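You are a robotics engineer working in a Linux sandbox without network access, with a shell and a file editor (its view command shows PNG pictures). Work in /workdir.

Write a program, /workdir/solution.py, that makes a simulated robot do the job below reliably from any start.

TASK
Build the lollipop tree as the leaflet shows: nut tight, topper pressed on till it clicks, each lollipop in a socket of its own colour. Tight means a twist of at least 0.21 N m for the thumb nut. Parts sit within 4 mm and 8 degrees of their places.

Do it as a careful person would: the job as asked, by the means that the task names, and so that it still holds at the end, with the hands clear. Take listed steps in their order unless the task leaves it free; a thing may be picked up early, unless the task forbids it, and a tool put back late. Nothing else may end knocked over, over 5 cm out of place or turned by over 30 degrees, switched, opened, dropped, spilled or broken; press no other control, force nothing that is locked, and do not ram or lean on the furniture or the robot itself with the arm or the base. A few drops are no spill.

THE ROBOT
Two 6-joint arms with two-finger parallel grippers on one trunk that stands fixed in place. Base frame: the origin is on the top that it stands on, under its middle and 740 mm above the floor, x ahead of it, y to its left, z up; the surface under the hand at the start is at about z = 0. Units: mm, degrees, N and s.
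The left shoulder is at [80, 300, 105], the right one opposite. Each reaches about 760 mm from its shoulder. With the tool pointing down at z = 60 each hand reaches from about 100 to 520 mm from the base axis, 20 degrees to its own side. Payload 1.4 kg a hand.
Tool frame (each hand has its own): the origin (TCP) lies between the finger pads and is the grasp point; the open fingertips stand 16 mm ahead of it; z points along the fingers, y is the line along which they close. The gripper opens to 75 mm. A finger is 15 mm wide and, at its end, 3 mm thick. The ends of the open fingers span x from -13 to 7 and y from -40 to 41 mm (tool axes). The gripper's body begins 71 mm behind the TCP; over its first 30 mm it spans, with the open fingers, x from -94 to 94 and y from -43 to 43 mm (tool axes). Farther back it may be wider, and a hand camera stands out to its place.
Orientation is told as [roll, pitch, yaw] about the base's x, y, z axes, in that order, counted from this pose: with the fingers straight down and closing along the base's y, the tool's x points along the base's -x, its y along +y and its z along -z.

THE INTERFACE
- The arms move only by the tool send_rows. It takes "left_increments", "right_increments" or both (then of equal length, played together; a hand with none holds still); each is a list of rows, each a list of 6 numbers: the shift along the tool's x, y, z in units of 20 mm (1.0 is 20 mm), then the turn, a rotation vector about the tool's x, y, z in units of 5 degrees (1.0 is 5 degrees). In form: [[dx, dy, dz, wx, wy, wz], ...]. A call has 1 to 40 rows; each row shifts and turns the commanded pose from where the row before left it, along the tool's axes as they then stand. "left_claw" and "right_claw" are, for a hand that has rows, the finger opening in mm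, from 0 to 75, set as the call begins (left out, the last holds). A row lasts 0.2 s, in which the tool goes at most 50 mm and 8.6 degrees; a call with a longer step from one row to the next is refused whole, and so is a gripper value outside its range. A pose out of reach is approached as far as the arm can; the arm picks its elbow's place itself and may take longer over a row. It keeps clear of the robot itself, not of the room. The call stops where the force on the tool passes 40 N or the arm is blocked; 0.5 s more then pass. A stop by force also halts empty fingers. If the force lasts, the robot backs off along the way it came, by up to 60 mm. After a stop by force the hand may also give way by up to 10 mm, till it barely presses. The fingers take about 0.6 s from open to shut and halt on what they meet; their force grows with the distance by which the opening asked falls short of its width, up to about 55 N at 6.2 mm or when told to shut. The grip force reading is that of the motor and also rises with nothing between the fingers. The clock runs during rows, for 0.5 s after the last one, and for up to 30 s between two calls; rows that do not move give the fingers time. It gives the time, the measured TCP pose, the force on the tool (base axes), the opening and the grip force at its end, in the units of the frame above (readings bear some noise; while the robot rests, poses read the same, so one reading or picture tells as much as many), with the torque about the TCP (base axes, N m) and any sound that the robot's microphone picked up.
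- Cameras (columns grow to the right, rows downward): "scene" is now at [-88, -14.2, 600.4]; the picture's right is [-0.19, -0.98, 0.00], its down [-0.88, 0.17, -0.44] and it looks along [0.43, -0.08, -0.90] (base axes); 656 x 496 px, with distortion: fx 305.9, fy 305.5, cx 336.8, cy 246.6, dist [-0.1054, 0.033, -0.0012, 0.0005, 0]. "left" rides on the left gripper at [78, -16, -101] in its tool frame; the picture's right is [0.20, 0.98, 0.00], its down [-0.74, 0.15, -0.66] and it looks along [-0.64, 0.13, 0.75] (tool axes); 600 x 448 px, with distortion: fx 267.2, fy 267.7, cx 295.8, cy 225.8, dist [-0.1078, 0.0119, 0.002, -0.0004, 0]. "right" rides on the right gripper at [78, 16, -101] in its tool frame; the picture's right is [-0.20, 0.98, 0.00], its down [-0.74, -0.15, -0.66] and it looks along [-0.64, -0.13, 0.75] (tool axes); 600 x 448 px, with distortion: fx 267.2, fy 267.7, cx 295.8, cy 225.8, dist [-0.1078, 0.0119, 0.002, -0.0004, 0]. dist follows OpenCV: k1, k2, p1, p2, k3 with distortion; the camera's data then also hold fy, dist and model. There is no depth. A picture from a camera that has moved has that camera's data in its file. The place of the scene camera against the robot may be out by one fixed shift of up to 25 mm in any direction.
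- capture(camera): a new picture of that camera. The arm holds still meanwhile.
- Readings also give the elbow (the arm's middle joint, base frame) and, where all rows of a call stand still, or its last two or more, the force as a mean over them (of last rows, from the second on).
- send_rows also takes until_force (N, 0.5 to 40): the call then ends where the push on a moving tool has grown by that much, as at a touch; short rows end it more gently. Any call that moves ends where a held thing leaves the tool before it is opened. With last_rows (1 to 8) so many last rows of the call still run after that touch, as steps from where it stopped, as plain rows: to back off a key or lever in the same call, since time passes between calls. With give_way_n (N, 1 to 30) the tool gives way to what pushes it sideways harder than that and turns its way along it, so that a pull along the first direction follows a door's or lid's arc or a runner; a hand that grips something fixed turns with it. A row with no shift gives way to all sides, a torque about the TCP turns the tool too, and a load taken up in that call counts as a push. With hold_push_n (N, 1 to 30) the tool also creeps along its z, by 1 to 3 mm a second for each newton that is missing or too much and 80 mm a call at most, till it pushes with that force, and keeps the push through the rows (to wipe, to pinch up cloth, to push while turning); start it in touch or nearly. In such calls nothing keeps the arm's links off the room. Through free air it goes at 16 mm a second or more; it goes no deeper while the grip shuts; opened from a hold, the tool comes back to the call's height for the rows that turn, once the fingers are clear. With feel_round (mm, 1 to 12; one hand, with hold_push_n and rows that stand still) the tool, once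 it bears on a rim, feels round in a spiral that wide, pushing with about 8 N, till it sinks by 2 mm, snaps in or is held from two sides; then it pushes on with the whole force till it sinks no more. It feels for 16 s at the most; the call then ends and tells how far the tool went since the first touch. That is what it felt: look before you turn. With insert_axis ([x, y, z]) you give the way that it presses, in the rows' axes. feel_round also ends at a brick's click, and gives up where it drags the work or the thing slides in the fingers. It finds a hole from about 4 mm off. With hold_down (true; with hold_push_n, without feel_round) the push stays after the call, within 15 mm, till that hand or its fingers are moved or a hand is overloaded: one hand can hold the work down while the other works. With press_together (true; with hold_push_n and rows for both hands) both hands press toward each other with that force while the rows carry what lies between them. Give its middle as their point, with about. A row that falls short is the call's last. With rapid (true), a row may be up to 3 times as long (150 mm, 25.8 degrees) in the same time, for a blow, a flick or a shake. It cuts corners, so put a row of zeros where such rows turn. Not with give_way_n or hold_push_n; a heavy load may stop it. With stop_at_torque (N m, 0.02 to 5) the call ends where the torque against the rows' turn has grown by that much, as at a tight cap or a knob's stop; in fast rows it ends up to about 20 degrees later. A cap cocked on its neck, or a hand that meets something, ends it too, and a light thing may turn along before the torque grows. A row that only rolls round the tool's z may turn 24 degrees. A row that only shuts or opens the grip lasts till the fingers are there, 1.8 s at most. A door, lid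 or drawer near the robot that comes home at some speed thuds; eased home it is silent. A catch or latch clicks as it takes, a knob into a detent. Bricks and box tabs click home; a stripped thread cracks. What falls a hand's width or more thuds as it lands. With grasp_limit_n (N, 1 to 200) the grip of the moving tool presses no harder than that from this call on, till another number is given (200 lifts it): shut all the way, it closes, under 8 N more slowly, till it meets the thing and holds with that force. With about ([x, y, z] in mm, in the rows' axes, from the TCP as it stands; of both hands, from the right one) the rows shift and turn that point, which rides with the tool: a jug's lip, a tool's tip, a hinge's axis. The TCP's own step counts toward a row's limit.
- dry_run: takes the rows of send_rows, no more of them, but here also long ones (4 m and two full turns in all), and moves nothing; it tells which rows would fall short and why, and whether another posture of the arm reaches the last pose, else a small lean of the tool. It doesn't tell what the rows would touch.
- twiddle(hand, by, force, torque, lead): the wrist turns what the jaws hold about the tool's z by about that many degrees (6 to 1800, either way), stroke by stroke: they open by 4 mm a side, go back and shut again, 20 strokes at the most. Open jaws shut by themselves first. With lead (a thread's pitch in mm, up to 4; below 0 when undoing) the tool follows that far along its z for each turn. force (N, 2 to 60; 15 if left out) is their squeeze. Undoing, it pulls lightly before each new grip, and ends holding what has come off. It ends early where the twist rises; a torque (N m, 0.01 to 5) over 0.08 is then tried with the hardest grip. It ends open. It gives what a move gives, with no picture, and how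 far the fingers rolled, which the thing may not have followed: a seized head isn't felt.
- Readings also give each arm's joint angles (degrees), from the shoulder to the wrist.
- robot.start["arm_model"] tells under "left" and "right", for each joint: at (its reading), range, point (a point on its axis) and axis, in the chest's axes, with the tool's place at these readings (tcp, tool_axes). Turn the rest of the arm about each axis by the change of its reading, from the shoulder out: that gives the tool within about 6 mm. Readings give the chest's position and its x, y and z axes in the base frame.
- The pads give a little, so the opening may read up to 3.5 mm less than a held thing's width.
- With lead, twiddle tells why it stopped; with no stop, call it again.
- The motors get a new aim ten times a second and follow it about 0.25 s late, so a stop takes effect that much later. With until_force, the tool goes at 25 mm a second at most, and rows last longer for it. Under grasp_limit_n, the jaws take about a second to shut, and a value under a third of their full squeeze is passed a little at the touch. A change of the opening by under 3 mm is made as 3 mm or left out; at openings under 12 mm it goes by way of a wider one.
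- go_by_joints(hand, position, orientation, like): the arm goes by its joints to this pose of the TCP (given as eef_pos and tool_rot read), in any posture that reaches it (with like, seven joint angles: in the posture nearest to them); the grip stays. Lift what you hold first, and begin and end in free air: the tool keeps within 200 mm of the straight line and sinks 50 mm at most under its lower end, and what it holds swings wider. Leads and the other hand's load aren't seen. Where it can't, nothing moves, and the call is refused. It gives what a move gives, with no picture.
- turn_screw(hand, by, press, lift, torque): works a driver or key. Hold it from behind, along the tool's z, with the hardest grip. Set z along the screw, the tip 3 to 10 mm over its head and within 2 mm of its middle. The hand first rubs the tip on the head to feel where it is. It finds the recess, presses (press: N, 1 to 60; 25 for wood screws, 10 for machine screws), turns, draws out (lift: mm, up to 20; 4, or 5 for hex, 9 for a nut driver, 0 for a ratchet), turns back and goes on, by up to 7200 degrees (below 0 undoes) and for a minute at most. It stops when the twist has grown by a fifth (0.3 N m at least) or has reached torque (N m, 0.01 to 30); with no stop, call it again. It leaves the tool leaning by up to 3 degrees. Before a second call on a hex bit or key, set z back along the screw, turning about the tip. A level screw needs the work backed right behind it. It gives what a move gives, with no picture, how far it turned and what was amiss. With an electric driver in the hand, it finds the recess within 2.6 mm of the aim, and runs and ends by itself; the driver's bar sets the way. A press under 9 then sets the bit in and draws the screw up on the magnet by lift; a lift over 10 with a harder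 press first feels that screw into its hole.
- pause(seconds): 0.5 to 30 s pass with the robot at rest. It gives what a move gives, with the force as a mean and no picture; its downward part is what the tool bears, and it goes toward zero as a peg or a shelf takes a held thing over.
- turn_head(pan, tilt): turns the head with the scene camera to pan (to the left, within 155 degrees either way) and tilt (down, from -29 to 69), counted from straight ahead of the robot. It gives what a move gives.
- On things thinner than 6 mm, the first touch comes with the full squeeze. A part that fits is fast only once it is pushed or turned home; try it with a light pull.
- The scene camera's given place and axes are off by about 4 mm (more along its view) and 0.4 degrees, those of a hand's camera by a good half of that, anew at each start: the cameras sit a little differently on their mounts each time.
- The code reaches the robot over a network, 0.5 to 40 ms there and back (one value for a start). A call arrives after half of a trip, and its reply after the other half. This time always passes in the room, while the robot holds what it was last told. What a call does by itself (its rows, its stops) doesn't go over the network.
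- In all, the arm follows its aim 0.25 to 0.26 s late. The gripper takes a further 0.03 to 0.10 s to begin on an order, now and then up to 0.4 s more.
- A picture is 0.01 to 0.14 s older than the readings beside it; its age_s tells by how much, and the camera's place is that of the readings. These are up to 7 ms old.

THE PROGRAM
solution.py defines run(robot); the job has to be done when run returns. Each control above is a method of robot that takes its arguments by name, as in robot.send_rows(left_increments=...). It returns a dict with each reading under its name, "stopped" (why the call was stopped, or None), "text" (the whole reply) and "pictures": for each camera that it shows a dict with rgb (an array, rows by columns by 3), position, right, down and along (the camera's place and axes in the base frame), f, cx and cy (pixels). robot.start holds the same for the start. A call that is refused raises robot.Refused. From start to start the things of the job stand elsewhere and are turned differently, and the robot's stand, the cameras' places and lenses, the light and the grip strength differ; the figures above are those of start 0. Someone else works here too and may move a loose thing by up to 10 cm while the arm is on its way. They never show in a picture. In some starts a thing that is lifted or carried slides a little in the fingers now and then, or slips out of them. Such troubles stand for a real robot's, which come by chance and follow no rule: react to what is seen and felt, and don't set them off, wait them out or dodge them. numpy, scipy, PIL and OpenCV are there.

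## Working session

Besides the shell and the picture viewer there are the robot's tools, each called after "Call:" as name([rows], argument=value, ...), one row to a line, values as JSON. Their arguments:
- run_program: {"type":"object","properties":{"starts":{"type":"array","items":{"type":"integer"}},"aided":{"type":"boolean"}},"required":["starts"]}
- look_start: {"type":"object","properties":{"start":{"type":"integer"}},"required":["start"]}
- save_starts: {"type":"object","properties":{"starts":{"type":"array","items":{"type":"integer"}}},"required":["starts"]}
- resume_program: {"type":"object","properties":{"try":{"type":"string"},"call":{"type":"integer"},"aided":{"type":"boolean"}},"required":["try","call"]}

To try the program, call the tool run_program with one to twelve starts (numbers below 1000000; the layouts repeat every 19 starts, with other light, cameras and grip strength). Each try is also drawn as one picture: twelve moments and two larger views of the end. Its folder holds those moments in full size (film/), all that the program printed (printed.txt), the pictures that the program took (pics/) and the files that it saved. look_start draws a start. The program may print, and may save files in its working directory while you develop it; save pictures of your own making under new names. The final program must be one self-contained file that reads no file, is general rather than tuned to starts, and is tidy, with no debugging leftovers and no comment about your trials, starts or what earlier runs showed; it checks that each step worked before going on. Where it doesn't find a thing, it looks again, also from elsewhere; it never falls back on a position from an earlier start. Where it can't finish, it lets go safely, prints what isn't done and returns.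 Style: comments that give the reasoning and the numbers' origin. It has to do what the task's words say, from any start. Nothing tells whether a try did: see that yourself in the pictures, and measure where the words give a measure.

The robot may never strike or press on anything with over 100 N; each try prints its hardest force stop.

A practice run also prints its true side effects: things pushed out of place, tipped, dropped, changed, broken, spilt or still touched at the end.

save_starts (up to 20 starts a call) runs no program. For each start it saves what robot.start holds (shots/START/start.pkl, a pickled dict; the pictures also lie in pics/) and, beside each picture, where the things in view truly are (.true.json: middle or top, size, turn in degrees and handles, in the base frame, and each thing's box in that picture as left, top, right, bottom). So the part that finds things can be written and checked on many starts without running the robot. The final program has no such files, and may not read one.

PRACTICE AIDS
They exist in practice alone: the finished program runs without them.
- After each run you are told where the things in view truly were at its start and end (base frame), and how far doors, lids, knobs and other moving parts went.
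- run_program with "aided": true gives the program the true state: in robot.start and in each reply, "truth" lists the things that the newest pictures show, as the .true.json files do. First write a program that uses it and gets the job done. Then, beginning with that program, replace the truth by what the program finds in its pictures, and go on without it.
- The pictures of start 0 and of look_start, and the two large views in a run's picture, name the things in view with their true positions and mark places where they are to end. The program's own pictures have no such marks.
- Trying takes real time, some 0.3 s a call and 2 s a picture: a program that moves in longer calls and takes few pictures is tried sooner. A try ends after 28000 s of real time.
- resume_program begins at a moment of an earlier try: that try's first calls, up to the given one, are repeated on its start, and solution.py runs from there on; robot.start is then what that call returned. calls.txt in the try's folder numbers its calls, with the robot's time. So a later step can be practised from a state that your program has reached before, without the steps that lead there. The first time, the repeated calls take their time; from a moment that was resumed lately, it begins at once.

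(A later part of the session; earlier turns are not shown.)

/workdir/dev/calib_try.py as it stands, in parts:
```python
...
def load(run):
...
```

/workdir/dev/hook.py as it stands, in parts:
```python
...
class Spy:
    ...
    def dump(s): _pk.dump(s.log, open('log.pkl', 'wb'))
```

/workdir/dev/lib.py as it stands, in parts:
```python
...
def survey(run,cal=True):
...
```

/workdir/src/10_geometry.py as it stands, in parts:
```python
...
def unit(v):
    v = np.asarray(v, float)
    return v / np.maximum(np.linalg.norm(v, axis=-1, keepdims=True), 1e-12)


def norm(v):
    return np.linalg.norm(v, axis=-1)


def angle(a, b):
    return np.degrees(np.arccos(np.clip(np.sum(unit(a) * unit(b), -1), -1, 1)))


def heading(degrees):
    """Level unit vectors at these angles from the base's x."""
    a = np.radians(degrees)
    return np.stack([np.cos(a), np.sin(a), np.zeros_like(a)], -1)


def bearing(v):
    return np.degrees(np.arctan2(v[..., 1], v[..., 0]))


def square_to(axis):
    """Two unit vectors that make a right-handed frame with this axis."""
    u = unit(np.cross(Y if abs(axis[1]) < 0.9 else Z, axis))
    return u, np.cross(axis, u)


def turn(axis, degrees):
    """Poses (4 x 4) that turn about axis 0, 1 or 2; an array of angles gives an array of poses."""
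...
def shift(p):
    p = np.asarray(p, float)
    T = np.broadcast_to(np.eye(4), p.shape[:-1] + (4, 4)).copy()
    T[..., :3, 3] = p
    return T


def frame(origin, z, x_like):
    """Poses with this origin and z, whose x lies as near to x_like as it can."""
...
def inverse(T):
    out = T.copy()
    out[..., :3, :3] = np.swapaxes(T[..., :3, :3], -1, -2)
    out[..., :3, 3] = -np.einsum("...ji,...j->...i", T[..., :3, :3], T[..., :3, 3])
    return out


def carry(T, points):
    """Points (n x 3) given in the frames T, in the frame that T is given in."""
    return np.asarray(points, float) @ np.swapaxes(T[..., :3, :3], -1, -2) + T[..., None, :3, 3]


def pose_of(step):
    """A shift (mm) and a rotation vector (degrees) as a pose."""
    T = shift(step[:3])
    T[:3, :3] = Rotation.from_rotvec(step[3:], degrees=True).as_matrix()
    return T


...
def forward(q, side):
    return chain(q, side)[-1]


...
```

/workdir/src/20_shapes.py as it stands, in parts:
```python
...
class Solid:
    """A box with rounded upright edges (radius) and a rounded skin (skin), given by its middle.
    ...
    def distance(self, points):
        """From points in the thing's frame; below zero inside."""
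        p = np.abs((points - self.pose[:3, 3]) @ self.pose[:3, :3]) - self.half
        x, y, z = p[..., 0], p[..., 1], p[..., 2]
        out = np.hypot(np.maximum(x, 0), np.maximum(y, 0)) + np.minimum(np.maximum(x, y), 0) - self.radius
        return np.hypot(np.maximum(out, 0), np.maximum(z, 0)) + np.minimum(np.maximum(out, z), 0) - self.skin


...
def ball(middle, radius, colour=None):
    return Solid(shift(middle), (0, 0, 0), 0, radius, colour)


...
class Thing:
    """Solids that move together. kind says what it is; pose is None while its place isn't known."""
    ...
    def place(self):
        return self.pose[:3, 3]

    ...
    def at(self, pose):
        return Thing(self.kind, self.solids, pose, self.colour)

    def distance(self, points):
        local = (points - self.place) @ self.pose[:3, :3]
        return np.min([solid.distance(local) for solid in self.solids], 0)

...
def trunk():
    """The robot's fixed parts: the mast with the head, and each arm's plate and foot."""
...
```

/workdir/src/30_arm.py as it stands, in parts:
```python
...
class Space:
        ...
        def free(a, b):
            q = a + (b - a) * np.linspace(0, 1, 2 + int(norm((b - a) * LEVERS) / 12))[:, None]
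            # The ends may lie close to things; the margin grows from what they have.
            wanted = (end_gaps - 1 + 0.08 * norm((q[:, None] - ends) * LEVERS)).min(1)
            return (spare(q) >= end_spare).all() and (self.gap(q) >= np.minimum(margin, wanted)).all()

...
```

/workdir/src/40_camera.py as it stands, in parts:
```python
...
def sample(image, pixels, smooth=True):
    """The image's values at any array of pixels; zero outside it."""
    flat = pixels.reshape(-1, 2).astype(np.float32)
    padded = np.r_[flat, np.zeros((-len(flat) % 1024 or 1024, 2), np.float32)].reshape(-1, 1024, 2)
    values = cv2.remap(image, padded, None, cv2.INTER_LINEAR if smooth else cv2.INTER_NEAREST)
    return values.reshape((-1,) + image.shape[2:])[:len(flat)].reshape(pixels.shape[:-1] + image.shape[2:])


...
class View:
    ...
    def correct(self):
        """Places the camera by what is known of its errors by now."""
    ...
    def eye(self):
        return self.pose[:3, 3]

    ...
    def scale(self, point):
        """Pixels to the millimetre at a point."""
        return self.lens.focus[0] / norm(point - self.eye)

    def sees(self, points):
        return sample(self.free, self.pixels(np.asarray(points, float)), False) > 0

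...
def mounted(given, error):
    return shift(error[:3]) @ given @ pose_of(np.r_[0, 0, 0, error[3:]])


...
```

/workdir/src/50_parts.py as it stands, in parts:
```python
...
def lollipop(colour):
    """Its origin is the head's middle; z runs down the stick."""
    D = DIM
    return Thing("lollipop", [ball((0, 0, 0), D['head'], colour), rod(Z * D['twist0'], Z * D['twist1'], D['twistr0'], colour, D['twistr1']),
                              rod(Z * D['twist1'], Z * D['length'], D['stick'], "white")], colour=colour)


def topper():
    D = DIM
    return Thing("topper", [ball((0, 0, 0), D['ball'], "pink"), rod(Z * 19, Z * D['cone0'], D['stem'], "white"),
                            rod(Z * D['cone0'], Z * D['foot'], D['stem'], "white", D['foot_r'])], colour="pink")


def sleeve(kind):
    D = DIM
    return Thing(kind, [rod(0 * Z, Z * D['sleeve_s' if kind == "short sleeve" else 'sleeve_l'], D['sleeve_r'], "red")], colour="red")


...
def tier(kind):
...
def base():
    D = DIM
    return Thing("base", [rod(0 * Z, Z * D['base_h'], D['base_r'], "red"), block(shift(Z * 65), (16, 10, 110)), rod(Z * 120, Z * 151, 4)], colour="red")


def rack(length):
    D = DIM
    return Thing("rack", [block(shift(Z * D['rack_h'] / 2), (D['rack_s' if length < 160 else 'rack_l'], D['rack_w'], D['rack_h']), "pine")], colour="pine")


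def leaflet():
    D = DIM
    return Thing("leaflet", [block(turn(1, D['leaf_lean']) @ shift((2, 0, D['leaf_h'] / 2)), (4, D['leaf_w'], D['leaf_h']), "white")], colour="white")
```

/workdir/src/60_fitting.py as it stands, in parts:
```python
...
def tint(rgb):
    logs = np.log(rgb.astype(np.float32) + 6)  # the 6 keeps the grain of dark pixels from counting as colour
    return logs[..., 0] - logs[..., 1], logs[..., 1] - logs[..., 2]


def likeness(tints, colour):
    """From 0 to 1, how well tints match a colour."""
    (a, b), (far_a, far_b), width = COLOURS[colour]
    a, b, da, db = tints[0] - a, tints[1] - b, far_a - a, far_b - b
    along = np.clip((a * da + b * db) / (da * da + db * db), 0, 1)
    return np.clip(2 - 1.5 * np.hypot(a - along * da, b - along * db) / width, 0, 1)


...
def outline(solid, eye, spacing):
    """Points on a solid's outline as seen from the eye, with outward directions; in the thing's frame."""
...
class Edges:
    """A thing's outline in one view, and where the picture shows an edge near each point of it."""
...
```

View /tmp/a.png

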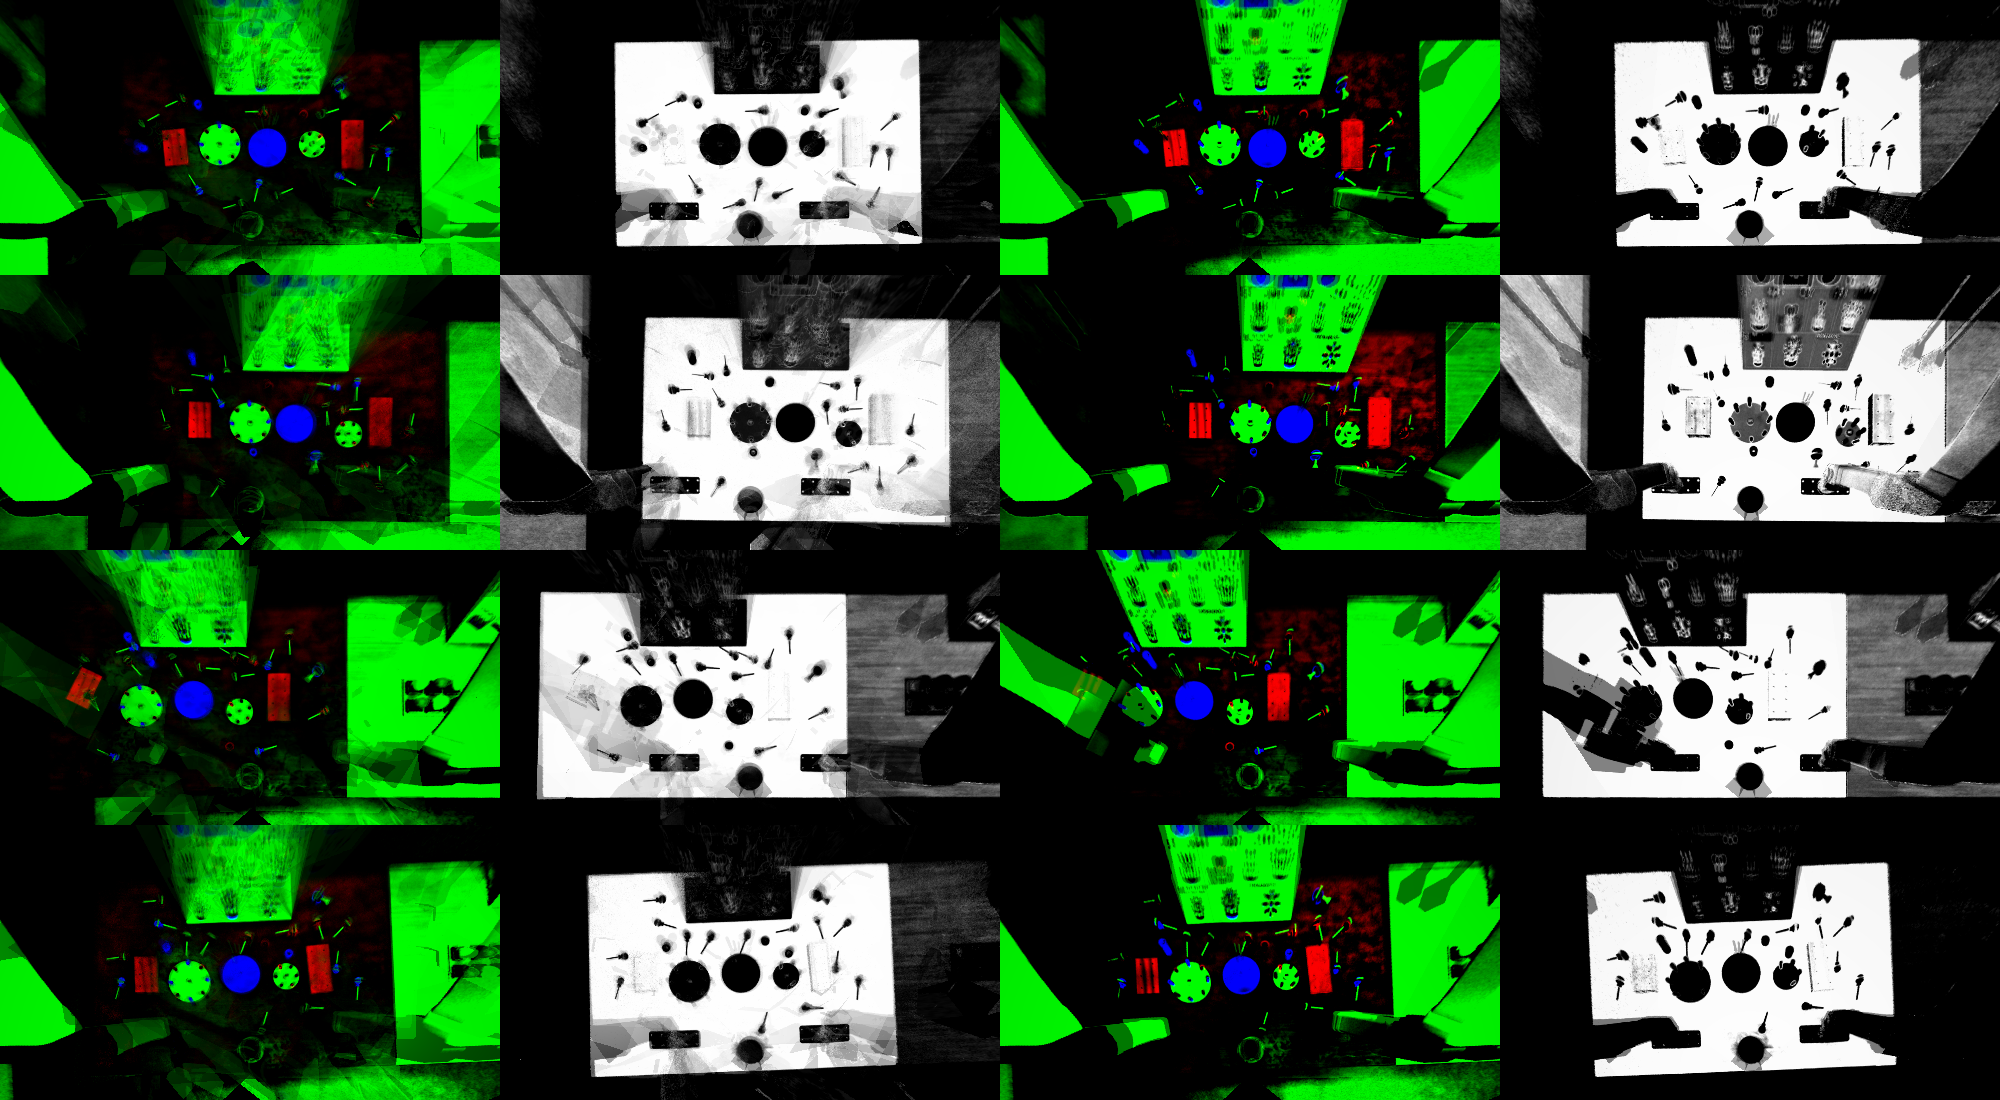

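```bash
cd /workdir; cat > src/65_finding.py <<'E'


# ----------------------------------------------------------------------------------------------
# Finding things
# ----------------------------------------------------------------------------------------------

CELL = 4.0
# Cells over all that the arms can reach, and somewhat more.
GRID = np.stack(np.meshgrid(np.arange(-200, 900, CELL), np.arange(-1000, 1000, CELL), [0.0], indexing="ij"), -1)[:, :, 0]

# How far a first guess may be out (see Fit), for a thing that rests on the table and for any other.
RESTING, LOOSE = (6, 6, 0.3, 0.2, 0.2, 6), (6, 6, 6, 6, 6, 6)


def table_colour(view):
    """The median colour of the table's wood in a view."""
    rgb = view.rgb[::6, ::6][view.free[::6, ::6] > 0]
    wood = rgb[(likeness(tint(rgb), "wood") > 0.5) & (rgb[:, 0] > 45)]
    return np.median(wood if len(wood) > 50 else rgb, 0)


def stands_out(rgb, tints, colour, table):
    """From 0 to 1, how much pixels look like this colour rather than like the table."""
    if colour == "white":  # twice the wood's blue in the same light, and a third more in a shadow
        return likeness(tints, colour) * np.clip(np.log((rgb[..., 2] + 6) / (table[2] + 6)) / 0.25 - 1, 0, 1)
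    if colour == "pine":  # yellower than the table by 0.2, and lighter
        yellower = np.clip((tints[1] - tint(table)[1]) / 0.1 - 0.4, 0, 1)
        return yellower * (tints[0] > 0.15) * (tints[1] < 0.75) * np.clip(rgb[..., 1] / table[1] * 3 - 2.2, 0, 1)
    return likeness(tints, colour)


def from_above(views, colours, z):
    """For each colour a map of the cells at this height: the share of the views that show it there."""
    points, weights = (GRID + Z * z).astype(np.float32), np.full(GRID.shape[:2], 0.02, np.float32)
    maps = np.zeros((len(colours),) + GRID.shape[:2], np.float32)
    for view in views:
        rays = points - view.eye.astype(np.float32)
        pixels = view.lens.pixels(rays @ view.pose[:3, :3].astype(np.float32))
        shown = sample(view.free, pixels, False) > 0
        weight = unit(rays[shown])[:, 2] ** 2  # a flat view is easily blocked
        rgb = sample(view.rgb, pixels[shown]).astype(np.float32)
        tints, table = tint(rgb), table_colour(view)
        weights[shown] += weight
        for colour, share in zip(colours, maps):
            share[shown] += weight * stands_out(rgb, tints, colour, table)
    return maps / weights


def stencil(half, radius, yaw=0.0, rim=12.0):
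    """A filter that answers 1 to a rounded rectangle with nothing of its colour in a rim round it."""
    n = int((norm(half) + radius + rim) / CELL) + 1
    cells = np.stack(np.meshgrid(*[np.arange(-n, n + 1) * CELL] * 2, [0.0], indexing="ij"), -1)[:, :, 0]
    out = Solid(turn(2, yaw), (*half, 1e4), radius, 0, None).distance(cells)
    inside, round_it = out < 0, (out > CELL) & (out < CELL + rim)
    return (inside / inside.sum() - round_it / round_it.sum()).astype(np.float32)


def best_place(shares, half, radius=0.0, yaws=(0,), rim=12.0, allowed=True):
    """The score and pose at which a map looks most like a rounded rectangle."""
    best = (-1.0, None)
    for yaw in yaws:
        scores = cv2.filter2D(shares, -1, stencil(half, radius, yaw, rim), borderType=cv2.BORDER_CONSTANT) * allowed
        cell = np.unravel_index(scores.argmax(), scores.shape)
        if scores[cell] > best[0]:
            best = (scores[cell], shift(GRID[cell]) @ turn(2, yaw))
    return best


def nearest_views(views, point, most=6):
    shown = [view for view in views if view.sees(point)]
    return sorted(shown, key=lambda view: -view.scale(point) * np.sqrt(max(unit(view.eye - point)[2], 0)))[:most]


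def turn_by_sockets(tier, views):
    """The tier turned about its axis till its sockets' colours match the pictures."""
    yaws = np.arange(-90, 90, 2.0)
    scores = np.zeros(len(yaws))
    for socket, view in product(tier.solids[2:], views):
        middles = carry(tier.pose @ turn(2, yaws), [socket.pose[:3, 3]])[:, 0]
        scores += likeness(tint(view.colours(middles)), socket.colour)
    return tier.at(tier.pose @ turn(2, yaws[ndimage.gaussian_filter1d(scores, 2, mode="wrap").argmax()]))


def sphere_of_directions(n):
    k = np.arange(n) + 0.5
    z = 1 - 2 * k / n
    return heading(k * 137.508) * np.sqrt(1 - z * z)[:, None] + Z * z[:, None]


DIRECTIONS = sphere_of_directions(7000)  # 2.4 degrees apart: 3 mm at a stick's end


def stick_scores(thing, views, directions):
    """How well a white stick (or the topper's stem and foot) shows along each direction from the ball."""
    last = thing.solids[-1]
    along = np.linspace(26, last.pose[2, 3] + last.half[2] - 4, 8)
    scores = np.zeros(len(directions))
    for view in views:
        size = 2 * int((last.radius + 4) * view.scale(thing.place)) + 3
        blue = np.log(view.rgb[..., 2].astype(np.float32) + 6)
        ridge = cv2.morphologyEx(blue, cv2.MORPH_TOPHAT, np.ones((size, size), np.uint8))
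        white = np.clip(ridge / 0.5, 0, 1) * likeness(tint(view.rgb), "white") * view.free
        points = thing.place + directions[:, None] * along[:, None]
        # Seen end on, a stick would be no more than the ball's own band or glint.
        clear = norm(np.cross(points - thing.place, unit(thing.place - view.eye))) > thing.solids[0].skin + 2
        scores += (sample(white.astype(np.float32), view.pixels(points)) * clear).mean(1)
        if thing.kind == "lollipop":
            scores += 0.3 * likeness(tint(view.colours(thing.place + 20 * directions)), thing.colour)
    return scores / len(views)


def lying(thing, yaw):
    """A lollipop or the topper at rest on its ball and its other end."""
    last, height = thing.solids[-1], thing.solids[0].skin + 0.5  # the band stands 0.5 mm proud
    dip = np.degrees(np.arcsin((height - last.radius) / (last.pose[2, 3] + last.half[2])))
    return shift([*thing.place[:2], height]) @ turn(2, yaw) @ turn(1, 90 + dip)


def lies(thing):
    rest = lying(thing, bearing(thing.axis))
    return abs(rest[2, 3] - thing.place[2]) < 4 and angle(rest[:3, 2], thing.axis) < 5


def fit_stalked(thing, views, others):
    """Fits a lollipop or the topper, of which only the ball's place is roughly known."""
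    low = thing.place[2] < thing.solids[0].skin + 7
    alone = Thing("ball", thing.solids[:1], shift([*thing.place[:2], thing.solids[0].skin + 0.5]) if low else thing.pose)
    fit = Fit(alone, views, (6, 6, 1 if low else 12, 1, 1, 1), (6, 2), others)
    if fit.quality < 0.2:
        return fit
    thing = thing.at(fit.pose)
    last = thing.solids[-1]
    tip = thing.place[2] + DIRECTIONS[:, 2] * (last.pose[2, 3] + last.half[2]) - last.radius * (thing.place[2] < 40)
    directions, tip = DIRECTIONS[(tip > -4) & (tip < 50)], tip[(tip > -4) & (tip < 50)]
    axis = directions[(stick_scores(thing, views, directions) + 0.05 * (tip < 3)).argmax()]
    return refit(thing.at(frame(thing.place, axis, square_to(axis)[0])), views, others, (3, 1.5))


def refit(thing, views, others, reaches=(5, 2.5, 1.2)):
    """Fits a thing from near its pose, held to the table if it rests on that."""
    if thing.kind not in ("lollipop", "topper"):
        return Fit(thing, views, RESTING if thing.place[2] < 20 else (6, 6, 3, 1, 1, 6), reaches, others)
    if not lies(thing):
        fit = Fit(thing, views, (4, 4, 2, 3, 3, 5), reaches, others)
        if not lies(thing.at(fit.pose)):
            return fit
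        thing = thing.at(fit.pose)
    return Fit(thing.at(lying(thing, bearing(thing.axis))), views, RESTING, reaches, others)


def belief(thing, fit):
    """From 0 to 1. A ball alone doesn't make a lollipop, nor a white disc a tier."""
    if fit.count.sum() < 12:
        return 0.0
    if thing.kind in ("lollipop", "topper"):
        # The white band takes a fifth of the ball's outline.
        return np.sqrt(min(1, fit.share[0] / 0.8) * fit.share[-1]) if len(fit.share) > 1 else 0.0
    if "tier" in thing.kind:
        return np.average(fit.share[2:], weights=fit.count[2:] + 1e-3)
    return fit.quality


def find_large(thing, views, known, allowed):
    """Looks for the base, a tier, a rack or the leaflet; gives it posed, or None."""
    solid = thing.solids[0]
    for other in known:
        if other.kind in ("base", "large tier", "small tier", "rack"):
            allowed = allowed & (norm((GRID - other.place)[..., :2]) > 70)
    if thing.kind == "leaflet":
        # Its front edge is the line where white begins; further back its image spreads out.
        white = from_above(views, ["white"], 0)[0]
        rising = np.maximum(white - np.roll(ndimage.maximum_filter1d(white, 3, axis=0), 4, axis=0), 0)
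        score, pose = best_place(rising, (6, solid.half[1]), yaws=range(-20, 21, 2), allowed=allowed)
        pose = pose @ shift((-5, 0, 0))
    else:
        shares = from_above(views, [thing.colour], 2 * solid.half[2])[0]
        yaws = range(0, 180, 6) if thing.kind == "rack" else [0]
        score, pose = best_place(shares, solid.half[:2], solid.radius, yaws, allowed=allowed)
    if score < 0.2:
        return None
    thing, views = thing.at(pose), nearest_views(views, pose[:3, 3] + 10 * Z, 8)
    if "tier" in thing.kind:
        thing = turn_by_sockets(thing, views)
    fit = refit(thing, views, known, (8, 4, 2))
    return thing.at(fit.pose) if belief(thing, fit) > 0.3 else None


def find_small(wanted, views, known, allowed, heights=(13, 38, 60, 84)):
    """Looks for lollipops, sleeves, the nut and the topper; gives those found, the surest first.

    The heights are those of a head that lies, leans on a rack, or stands in one.
    """
    colours = sorted({"yellow" if thing.colour == "brass" else thing.colour for thing in wanted})
    leads = []
    for z in heights:
        for colour, shares in zip(colours, from_above(views, colours, z)):
            scores = cv2.filter2D(shares, -1, stencil((0, 0), 18 if colour == "pink" else 12.5, rim=8)) * allowed
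            peaks = (scores > 0.22) & (scores == ndimage.maximum_filter(scores, 5))
            leads += [(score, colour, point + Z * z) for score, point in zip(scores[peaks], GRID[peaks])]
    found = []
    for score, colour, point in sorted(leads, key=lambda lead: -lead[0] - 0.15 * (lead[2][2] < 20)):
        others, near = known + [thing for _, thing in found], nearest_views(views, point)
        # Colour that known things of that colour account for is no lead.
        alike = [Thing("", solids, thing.pose) for thing in others
                 for solids in [[s for s in thing.solids if s.colour == colour or s.colour == "brass" == thing.colour]] if solids]
        rays = [point + unit(point - view.eye) * np.arange(-110, 111, 5.0)[:, None] for view in near]
        if not near or np.mean([any(thing.distance(ray).min() < 4 for thing in alike) for ray in rays]) > 0.6:
            continue
        guesses = []
        for thing in {t.name: t for t in wanted if t.colour == colour or (t.colour, colour) == ("brass", "yellow")}.values():
            if thing.kind in ("lollipop", "topper"):
                fits = [fit_stalked(thing.at(shift(point)), near, others)]
            else:
                fits = [refit(thing.at(shift(point * [1, 1, 0])), near, others, (8, 3, 1.2))] if point[2] < 40 else []
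            guesses += [(belief(thing, fit), thing.at(fit.pose)) for fit in fits]
        if guesses and max(guess[0] for guess in guesses) > 0.45:
            found.append(max(guesses, key=lambda guess: guess[0]))
    return sorted(found, key=lambda guess: -guess[0])
E
cat > /tmp/t.py <<'E'
exec(open('/workdir/dev/lib.py').read())
def detect(W):
    sc,tp=best_place(from_above(W,['wood'],0)[0],(417,620),yaws=range(-6,7,2),rim=40)
    allowed=(np.abs(carry(inverse(tp),GRID)[...,:2])<[417,620]).all(-1)
    known=trunk(); out=[]
    for th in (base(),leaflet(),tier('large tier'),tier('small tier'),rack(190),rack(140)):
        r=find_large(th,W,known,allowed)
        if r is None: print('no',th.name); continue
        known.append(r); out.append(r)
        if r.kind=='leaflet': p=carry(inverse(r.pose),GRID); allowed=allowed&~((p[...,0]>-8)&(abs(p[...,1])<210))
    F=find_small([lollipop(c) for c in('red','yellow','green','purple','orange')]+[topper(),nut(),sleeve('short sleeve'),sleeve('long sleeve')],W,known,allowed)
    return tp,out,F
def centre(t):
    return t.place+t.axis*{'lollipop':32,'short sleeve':11,'long sleeve':22.5,'large tier':15,'small tier':15}.get(t.kind,0)
if __name__=='__main__':
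  for k in range(12):
    arms,V,S,T=survey(f'006_start{k}'); t=time.time()
    tp,out,F=detect(V+S)
    print(k,round(time.time()-t,1),tp[:2,3],bearing(tp[:3,0]).round(),[(o.name,o.place[:2].round().tolist(),bearing(o.pose[:3,0]).round().item()) for o in out if o.kind in('base','leaflet')])
    print('   ',len(F),' '.join(f"{t.name[:8]}:{b:.2f}"+('' if t.kind!='lollipop' or lies(t) else f'(z{t.place[2]:.0f},{t.axis[2]:.2f})') for b,t in F))
    pickle.dump([(t.kind,t.colour,t.pose,t.solids[0].half[0]) for t in out+[t for b,t in F]],open(f'/tmp/things{k}.pkl','wb'))
E
python /tmp/t.py
```

```text
0 8.6 [332. -80.] 0.0 [('base', [308.0, -72.0], 0.0), ('leaflet', [523.0, -69.0], 1.0)]
    17 nut:1.00 green lo:0.93 purple l:0.92 long sle:0.92 red loll:0.90 red loll:0.90 yellow l:0.88 orange l:0.88 purple l:0.87 red loll:0.87 red loll:0.87 yellow l:0.86 short sl:0.83 green lo:0.82 yellow l:0.73(z84,-1.00) orange l:0.52 yellow l:0.46
1 8.2 [ 324. -180.] 0.0 [('base', [310.0, -173.0], -1.0), ('leaflet', [525.0, -111.0], 1.0)]
    17 red loll:0.94 red loll:0.89 yellow l:0.88 purple l:0.88 red loll:0.87 orange l:0.84 green lo:0.83 short sl:0.82 green lo:0.80 yellow l:0.80 yellow l:0.79 orange l:0.77 long sle:0.73 nut:0.72 purple l:0.60 red loll:0.50 yellow l:0.47
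2 7.8 [324. 112.] 0.0 [('base', [305.0, 125.0], 2.0), ('leaflet', [492.0, 149.0], 2.0)]
    14 nut:0.98 red loll:0.91 yellow l:0.91 purple l:0.90 yellow l:0.89 short sl:0.86 green lo:0.80 orange l:0.80 long sle:0.79 red loll:0.76 orange l:0.70 green lo:0.55 red loll:0.53 yellow l:0.52
3 8.6 [324.   0.] -2.0 [('base', [306.0, 16.0], 2.0), ('leaflet', [515.0, 21.0], -3.0)]
    16 nut:0.93 purple l:0.88 purple l:0.87 red loll:0.86 yellow l:0.85 short sl:0.84 green lo:0.84 red loll:0.82 orange l:0.81 yellow l:0.79 long sle:0.78 green lo:0.70 red loll:0.67 yellow l:0.56 red loll:0.51 yellow l:0.51
4 8.0 [ 316. -192.] 0.0 [('base', [305.0, -181.0], -2.0), ('leaflet', [518.0, -184.0], -0.0)]
    14 red loll:0.95 red loll:0.92 yellow l:0.91 short sl:0.82 orange l:0.80 nut:0.80 yellow l:0.79 long sle:0.76 yellow l:0.68 red loll:0.58 purple l:0.57 green lo:0.57 purple l:0.54(z9,0.01) yellow l:0.50
no rack
5 7.8 [ 324. -184.] 0.0 [('base', [309.0, -173.0], 1.0), ('leaflet', [507.0, -192.0], 1.0)]
    19 yellow l:0.95 green lo:0.90 purple l:0.87 yellow l:0.87 red loll:0.85 purple l:0.84 orange l:0.81 orange l:0.80 green lo:0.79 short sl:0.76 yellow l:0.75 long sle:0.74 yellow l:0.73 nut:0.69 nut:0.68 red loll:0.57 red loll:0.57 red loll:0.55(z18,-0.08) orange l:0.47(z19,-0.29)
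no rack
6 7.8 [320. 224.] 0.0 [('base', [300.0, 224.0], 0.0), ('leaflet', [513.0, 221.0], 0.0)]
    16 red loll:0.91 yellow l:0.89(z41,-0.47) purple l:0.88 orange l:0.83 short sl:0.83 purple l:0.77 yellow l:0.77 nut:0.73 long sle:0.72 red loll:0.71 green lo:0.71 nut:0.70 red loll:0.62 yellow l:0.62 yellow l:0.55 red loll:0.46
7 7.9 [332. 116.] 0.0 [('base', [308.0, 123.0], 3.0), ('leaflet', [519.0, 125.0], -1.0)]
    13 red loll:0.97(z7,-0.14) yellow l:0.92 orange l:0.91 yellow l:0.89 nut:0.82 short sl:0.66 yellow l:0.62 long sle:0.57 red loll:0.53 green lo:0.49 yellow l:0.49 green lo:0.49 purple l:0.45
8 7.6 [320.  28.] 2.0 [('base', [303.0, 34.0], -2.0), ('leaflet', [514.0, 43.0], 2.0)]
    16 short sl:0.98 red loll:0.95(z5,-0.12) nut:0.94 purple l:0.90 red loll:0.88 red loll:0.85 red loll:0.81 orange l:0.80 green lo:0.78 long sle:0.70 yellow l:0.66 yellow l:0.63 yellow l:0.54 yellow l:0.50 orange l:0.48 green lo:0.46
9 8.8 [340. 116.] 0.0 [('base', [315.0, 124.0], 2.0), ('leaflet', [525.0, 124.0], -1.0)]
    17 red loll:0.90 orange l:0.89 nut:0.88 long sle:0.87 purple l:0.84 yellow l:0.78 short sl:0.65 yellow l:0.62 red loll:0.60(z21,-0.31) green lo:0.58 red loll:0.56 red loll:0.52 red loll:0.51 green lo:0.50 topper:0.48 yellow l:0.47 orange l:0.46
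10 8.3 [328. 112.] 0.0 [('base', [304.0, 123.0], 3.0), ('leaflet', [512.0, 123.0], -1.0)]
    12 purple l:0.94 yellow l:0.86 yellow l:0.85 green lo:0.80(z36,-0.46) yellow l:0.79 purple l:0.71 purple l:0.71 nut:0.69 short sl:0.60 topper:0.53 long sle:0.53 green lo:0.48
11 8.1 [ 320. -180.] 0.0 [('base', [305.0, -171.0], 3.0), ('leaflet', [517.0, -169.0], 1.0)]
    15 red loll:0.93(z7,-0.12) yellow l:0.90 red loll:0.89 short sl:0.83 yellow l:0.82 purple l:0.80(z42,-0.50) green lo:0.79 yellow l:0.78 red loll:0.77 yellow l:0.75 purple l:0.68 green lo:0.61 nut:0.58 long sle:0.51 orange l:0.48
```

```bash
cd /workdir; cat > dev/joint.py <<'E'
exec(open('/workdir/dev/lib.py').read())
def make(kind,colour,pose,h):
    t={'lollipop':lambda:lollipop(colour),'topper':topper,'nut':nut,'base':base,'leaflet':leaflet,'rack':lambda:rack(2*h)}.get(kind,lambda:(tier if 'tier' in kind else sleeve)(kind))()
    return t.at(pose)
def centre(t): return t.place+t.axis*{'lollipop':32,'short sleeve':11,'long sleeve':22.5,'large tier':15,'small tier':15}.get(t.kind,0)
def versus(things,T):
    E=[]
    for t in things:
        c=[np.array(u['centre'])-centre(t) for u in T if u['name']==t.name]
        if c and min(norm(np.array(c)))<25: E.append(np.r_[centre(t),-min(c,key=norm)])
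    return np.array(E)
SP=np.array(([2.5]*6+[2.5]*3+[.3]*3)*2+[15.]*3+[.4]*3)
def refine(arms,head,views,things,reaches=(8,5,3,2,1.5),verbose=False):
    given=np.array([v.given for v in views]); q=np.array([v.q if v.on_hand else np.zeros(6) for v in views])
    def cams(x):
        e=x*SP; P=mounted(given,e[24:])
        for a,o in zip(arms,e[:24].reshape(2,12)):
            m=[v.owner is a for v in views]; P[m]=forward(q[m]+o[:6],a.side)@mounted(given[m],o[6:])
        return P
    x=np.r_[arms[0].zeros,arms[0].mount,arms[1].zeros,arms[1].mount,head.mount]/SP
    for reach in reaches:
        E=[(k,i,Edges(t,v,reach,())) for k,t in enumerate(things) for i,v in enumerate(views) if v.sees(t.place) and v.scale(t.place)>.38]
        E=[(k,i,e) for k,i,e in E if e.strength.sum()>5]
        K=np.concatenate([np.full(len(e.points),k) for k,i,e in E]); I=np.concatenate([np.full(len(e.points),i) for k,i,e in E])
        W=np.concatenate([e.strength*min(1,4/np.sqrt(e.strength.sum()+1)) for k,i,e in E]); sc=np.concatenate([np.full(len(e.points),e.view.scale(things[k].place)) for k,i,e in E])
        P,N,U=(np.concatenate([getattr(e,a) for k,i,e in E]) for a in('points','normal','pixels'))
        g=W>.1; K,I,W,P,N,U,sc=(a[g] for a in(K,I,W,P,N,U,sc))
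        spread=np.array([(30,30,.3,.2,.2,30) if t.kind not in('lollipop','topper') or lies(t) else (30,30,30,30,30,30) for t in things])
        T0=np.array([t.pose for t in things]); y=np.zeros((len(things),6))
        hand=np.array([v.on_hand for v in views])[I]; lenses=[(np.array([v.owner is o for v in views])[I],[v for v in views if v.owner is o][0].lens) for o in(*arms,head)]
        def posed(y): return np.array([shift(T[:3,3])@pose_of(s)@shift(-T[:3,3])@T for T,s in zip(T0,y*spread)])
        def res(x,y):
            M=(inverse(cams(x))[:,None]@posed(y))[I,K]; p=np.einsum('nij,nj->ni',M[:,:3,:3],P)+M[:,:3,3]; u=np.zeros_like(U)
            for m,l in lenses: u[m]=l.pixels(p[m])
            return np.sum((u-U)*N,1)
        for nar in(.6,.3):
            r=res(x,y); tol=np.maximum(.5,reach*sc*nar); w=W/tol/np.sqrt(1+(r/tol)**2)
            J=np.zeros((len(r),30+y.size))
            for j in range(30): J[:,j]=(res(x+np.eye(30)[j]*1e-3,y)-r)/1e-3
            for j in range(6): J[np.arange(len(r)),30+K*6+j]=(res(x,y+np.eye(6)[j]*1e-4)-r)/1e-4
            J*=w[:,None]; H=J.T@J+np.eye(J.shape[1]); d=np.linalg.solve(H,J.T@(w*r)+np.r_[x,y.ravel()]); x=x-d[:30]; y=y-d[30:].reshape(-1,6)
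        for t,T in zip(things,posed(y)): t.pose=T
        e=x*SP
        for a,o in zip(arms,e[:24].reshape(2,12)): a.zeros,a.mount=o[:6],o[6:]
        head.mount=e[24:]
        for v in views: v.correct()
    r=res(x,y)
    return np.median(abs(r[hand])),np.median(abs(r[~hand])),np.sqrt(np.diag(np.linalg.inv(H)))[:30]*SP,(K,I,W,P,N,U,r)
if __name__=='__main__':
  for k in range(12):
    arms,V,S,T=survey(f'006_start{k}'); th=[make(*t) for t in pickle.load(open(f'/tmp/things{k}.pkl','rb')) if t[0] not in('leaflet','rack')]
    for t in th:
        if t.kind=='lollipop' and t.place[2]<22: t.pose=lying(t,bearing(t.axis))
    E0=versus(th,T); t0=time.time(); a,b,sd,_=refine(arms,S[0].owner,V+S,th); E=versus(th,T)
    print(k,round(time.time()-t0,1),a.round(2),b.round(2),'before',np.median(E0[:,3:],0),E0[:,3:].std(0),'after',np.median(E[:,3:],0),E[:,3:].std(0),S[0].owner.mount)
    print('    ',np.r_[arms[0].zeros,arms[0].mount[:3]].round(1),np.r_[arms[1].zeros,arms[1].mount[:3]].round(1))
    pickle.dump([(a.zeros,a.mount) for a in arms]+[S[0].owner.mount],open(f'/tmp/cal4_{k}.pkl','wb')); pickle.dump([(t.kind,t.colour,t.pose,0) for t in th],open(f'/tmp/things4_{k}.pkl','wb'))
  print(sd)
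E
python dev/joint.py
```

```text
0 2.7 0.3 0.21 before [-3.63  2.92 -0.28] [2.97 3.07 0.41] after [-3.    2.51  0.3 ] [2.82 3.21 0.84] [ -7.22   4.73 -10.54   0.2   -0.32  -0.12]
     [-0.1  0.  -0.2  0.8 -1.8 -0.1  0.9 -1.6 -0.2] [ 0.9  0.1 -0.7  0.6  1.7  1.8 -4.6 -1.7  1.9]
1 2.9 0.32 0.28 before [-6.03  2.24 -0.28] [6.09 2.68 0.33] after [-5.04  2.32 -0.38] [5.63 2.77 1.46] [ -1.9  -11.44  -5.53   0.22  -1.28  -1.19]
     [ 1.7  0.4 -0.1  1.8  1.8 -0.2 -0.5  1.1 -1.1] [ 1.5  0.1 -0.4 -0.4  0.9 -2.1 -0.3  1.1 -5.4]
2 2.2 0.31 0.26 before [-7.78 -0.45 -0.28] [4.25 2.08 0.63] after [-8.59  0.17 -0.32] [4.38 2.82 1.53] [ -6.59   7.13 -21.23   0.95   0.04  -0.2 ]
     [ 0.3 -0.2  1.3  0.3  0.4 -0.8  1.8  0.9 -7.6] [ 0.3  0.1 -0.2  1.1  0.1  1.2 -1.3  0.6 -2.8]
3 2.8 0.4 0.32 before [ -6.06 -10.53  -0.28] [9.12 5.29 0.62] after [ -8.73 -10.85   0.45] [9.43 6.08 1.82] [  4.42   5.49 -28.19   0.31   1.21   1.63]
     [-1.7 -0.3  0.4 -1.8  0.9 -4.2 -0.  -0.3  0.1] [-2.2 -0.1  0.9  3.2  0.5  2.4 -1.4  1.4 -5.2]
4 2.6 0.32 0.29 before [-4.8  -7.96 -0.28] [5.51 4.74 0.32] after [-3.76 -9.87 -1.17] [6.82 4.49 1.41] [-1.73  3.45  0.83 -0.47  0.82  0.46]
     [-0.5  0.2 -0.3 -0.3  2.1  0.8 -2.7  2.4  1.6] [-0.9  0.1 -0.6  2.   1.7 -2.4 -1.8  1.3 -0.3]
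5 2.7 0.34 0.25 before [-2.23  2.63 -0.28] [4.1  4.49 0.51] after [-3.04  2.41 -0.44] [3.94 3.95 1.9 ] [  4.95  -5.59 -15.19  -0.41  -0.37  -0.41]
     [ 0.9  0.1  0.3  0.8  0.9 -3.9  3.8  1.1 -4.9] [-0.   0.1 -0.2  0.2 -1.2 -0.5  0.2 -1.  -0.3]
6 2.4 0.34 0.24 before [-12.77  -1.66  -0.28] [3.37 5.2  0.93] after [-12.63  -1.86  -0.46] [3.05 4.55 1.7 ] [-12.53  -9.94 -13.28  -0.32   0.48  -0.13]
     [-0.7  1.  -1.1  2.8 -1.2  0.3  0.3 -0.3 -3.9] [-0.1 -0.3  0.8  1.6  0.3 -1.7  1.5  0.4  3.5]
7 2.3 0.35 0.25 before [-2.75 -1.43 -0.28] [3.9  2.71 0.31] after [-2.51 -0.44 -1.08] [2.72 2.59 1.03] [-6.57 -5.28 -8.31 -0.15  0.18 -0.3 ]
     [-0.6  0.  -0.3 -0.3 -2.2 -3.2  2.1  4.3  0.7] [ 0.8  0.5 -1.   0.9  2.3  1.7 -1.2  0.6 -0.7]
8 2.6 0.31 0.26 before [-3.51 11.13 -0.28] [9.23 5.93 0.56] after [-0.61 11.71 -0.02] [9.02 5.72 1.2 ] [-10.47  -0.51 -17.63  -0.08  -1.22  -1.71]
     [ 2.2  0.5 -0.2  3.4  0.3  3.5 -4.2 -2.1  2.8] [ 2.2 -0.1 -0.7 -1.2  0.2  0.2  0.7  0.4 -3.5]
9 2.5 0.32 0.23 before [-0.04 -0.12 -0.28] [4.94 3.52 0.53] after [ 1.26  1.53 -0.71] [4.28 3.25 0.87] [ -3.25  11.22 -11.69  -0.04   0.1    0.39]
     [-0.7  0.1 -0.3 -1.6 -1.4  0.8  1.3  0.6 -0.1] [-0.6 -0.3 -0.3 -0.5 -1.   0.7 -1.2  0.5 -2.9]
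10 1.9 0.3 0.21 before [-7.79 -2.37 -0.28] [2.66 1.71 0.55] after [-7.17 -1.93 -0.34] [2.23 1.35 1.39] [-12.18  -3.96 -14.89  -0.24   0.8    0.31]
     [-0.5  0.9 -0.7  1.1 -0.3 -2.7  0.2 -0.6  0.5] [-0.7 -0.   0.5  1.5 -0.6 -0.9 -1.8  2.1  1.9]
11 2.5 0.39 0.23 before [-9.41  4.38 -0.28] [4.23 2.08 1.03] after [-7.56  4.35 -0.18] [3.7  1.71 1.94] [-3.97 -0.73 -3.86 -0.28 -0.08 -0.83]
     [ 0.7  0.6 -0.4  2.6 -0.7 -1.1 -2.2  1.4  4.1] [ 1.3  0.3 -0.5  0.7  2.2  6.  -0.6  1.4  0.2]
[0.02 0.05 0.08 0.05 0.02 0.29 0.17 0.62 0.2  0.03 0.19 0.22 0.03 0.04 0.06 0.04 0.01 0.29 0.19 0.62 0.16 0.03 0.19 0.22 0.37 0.44 0.54 0.02 0.04 0.04]
```

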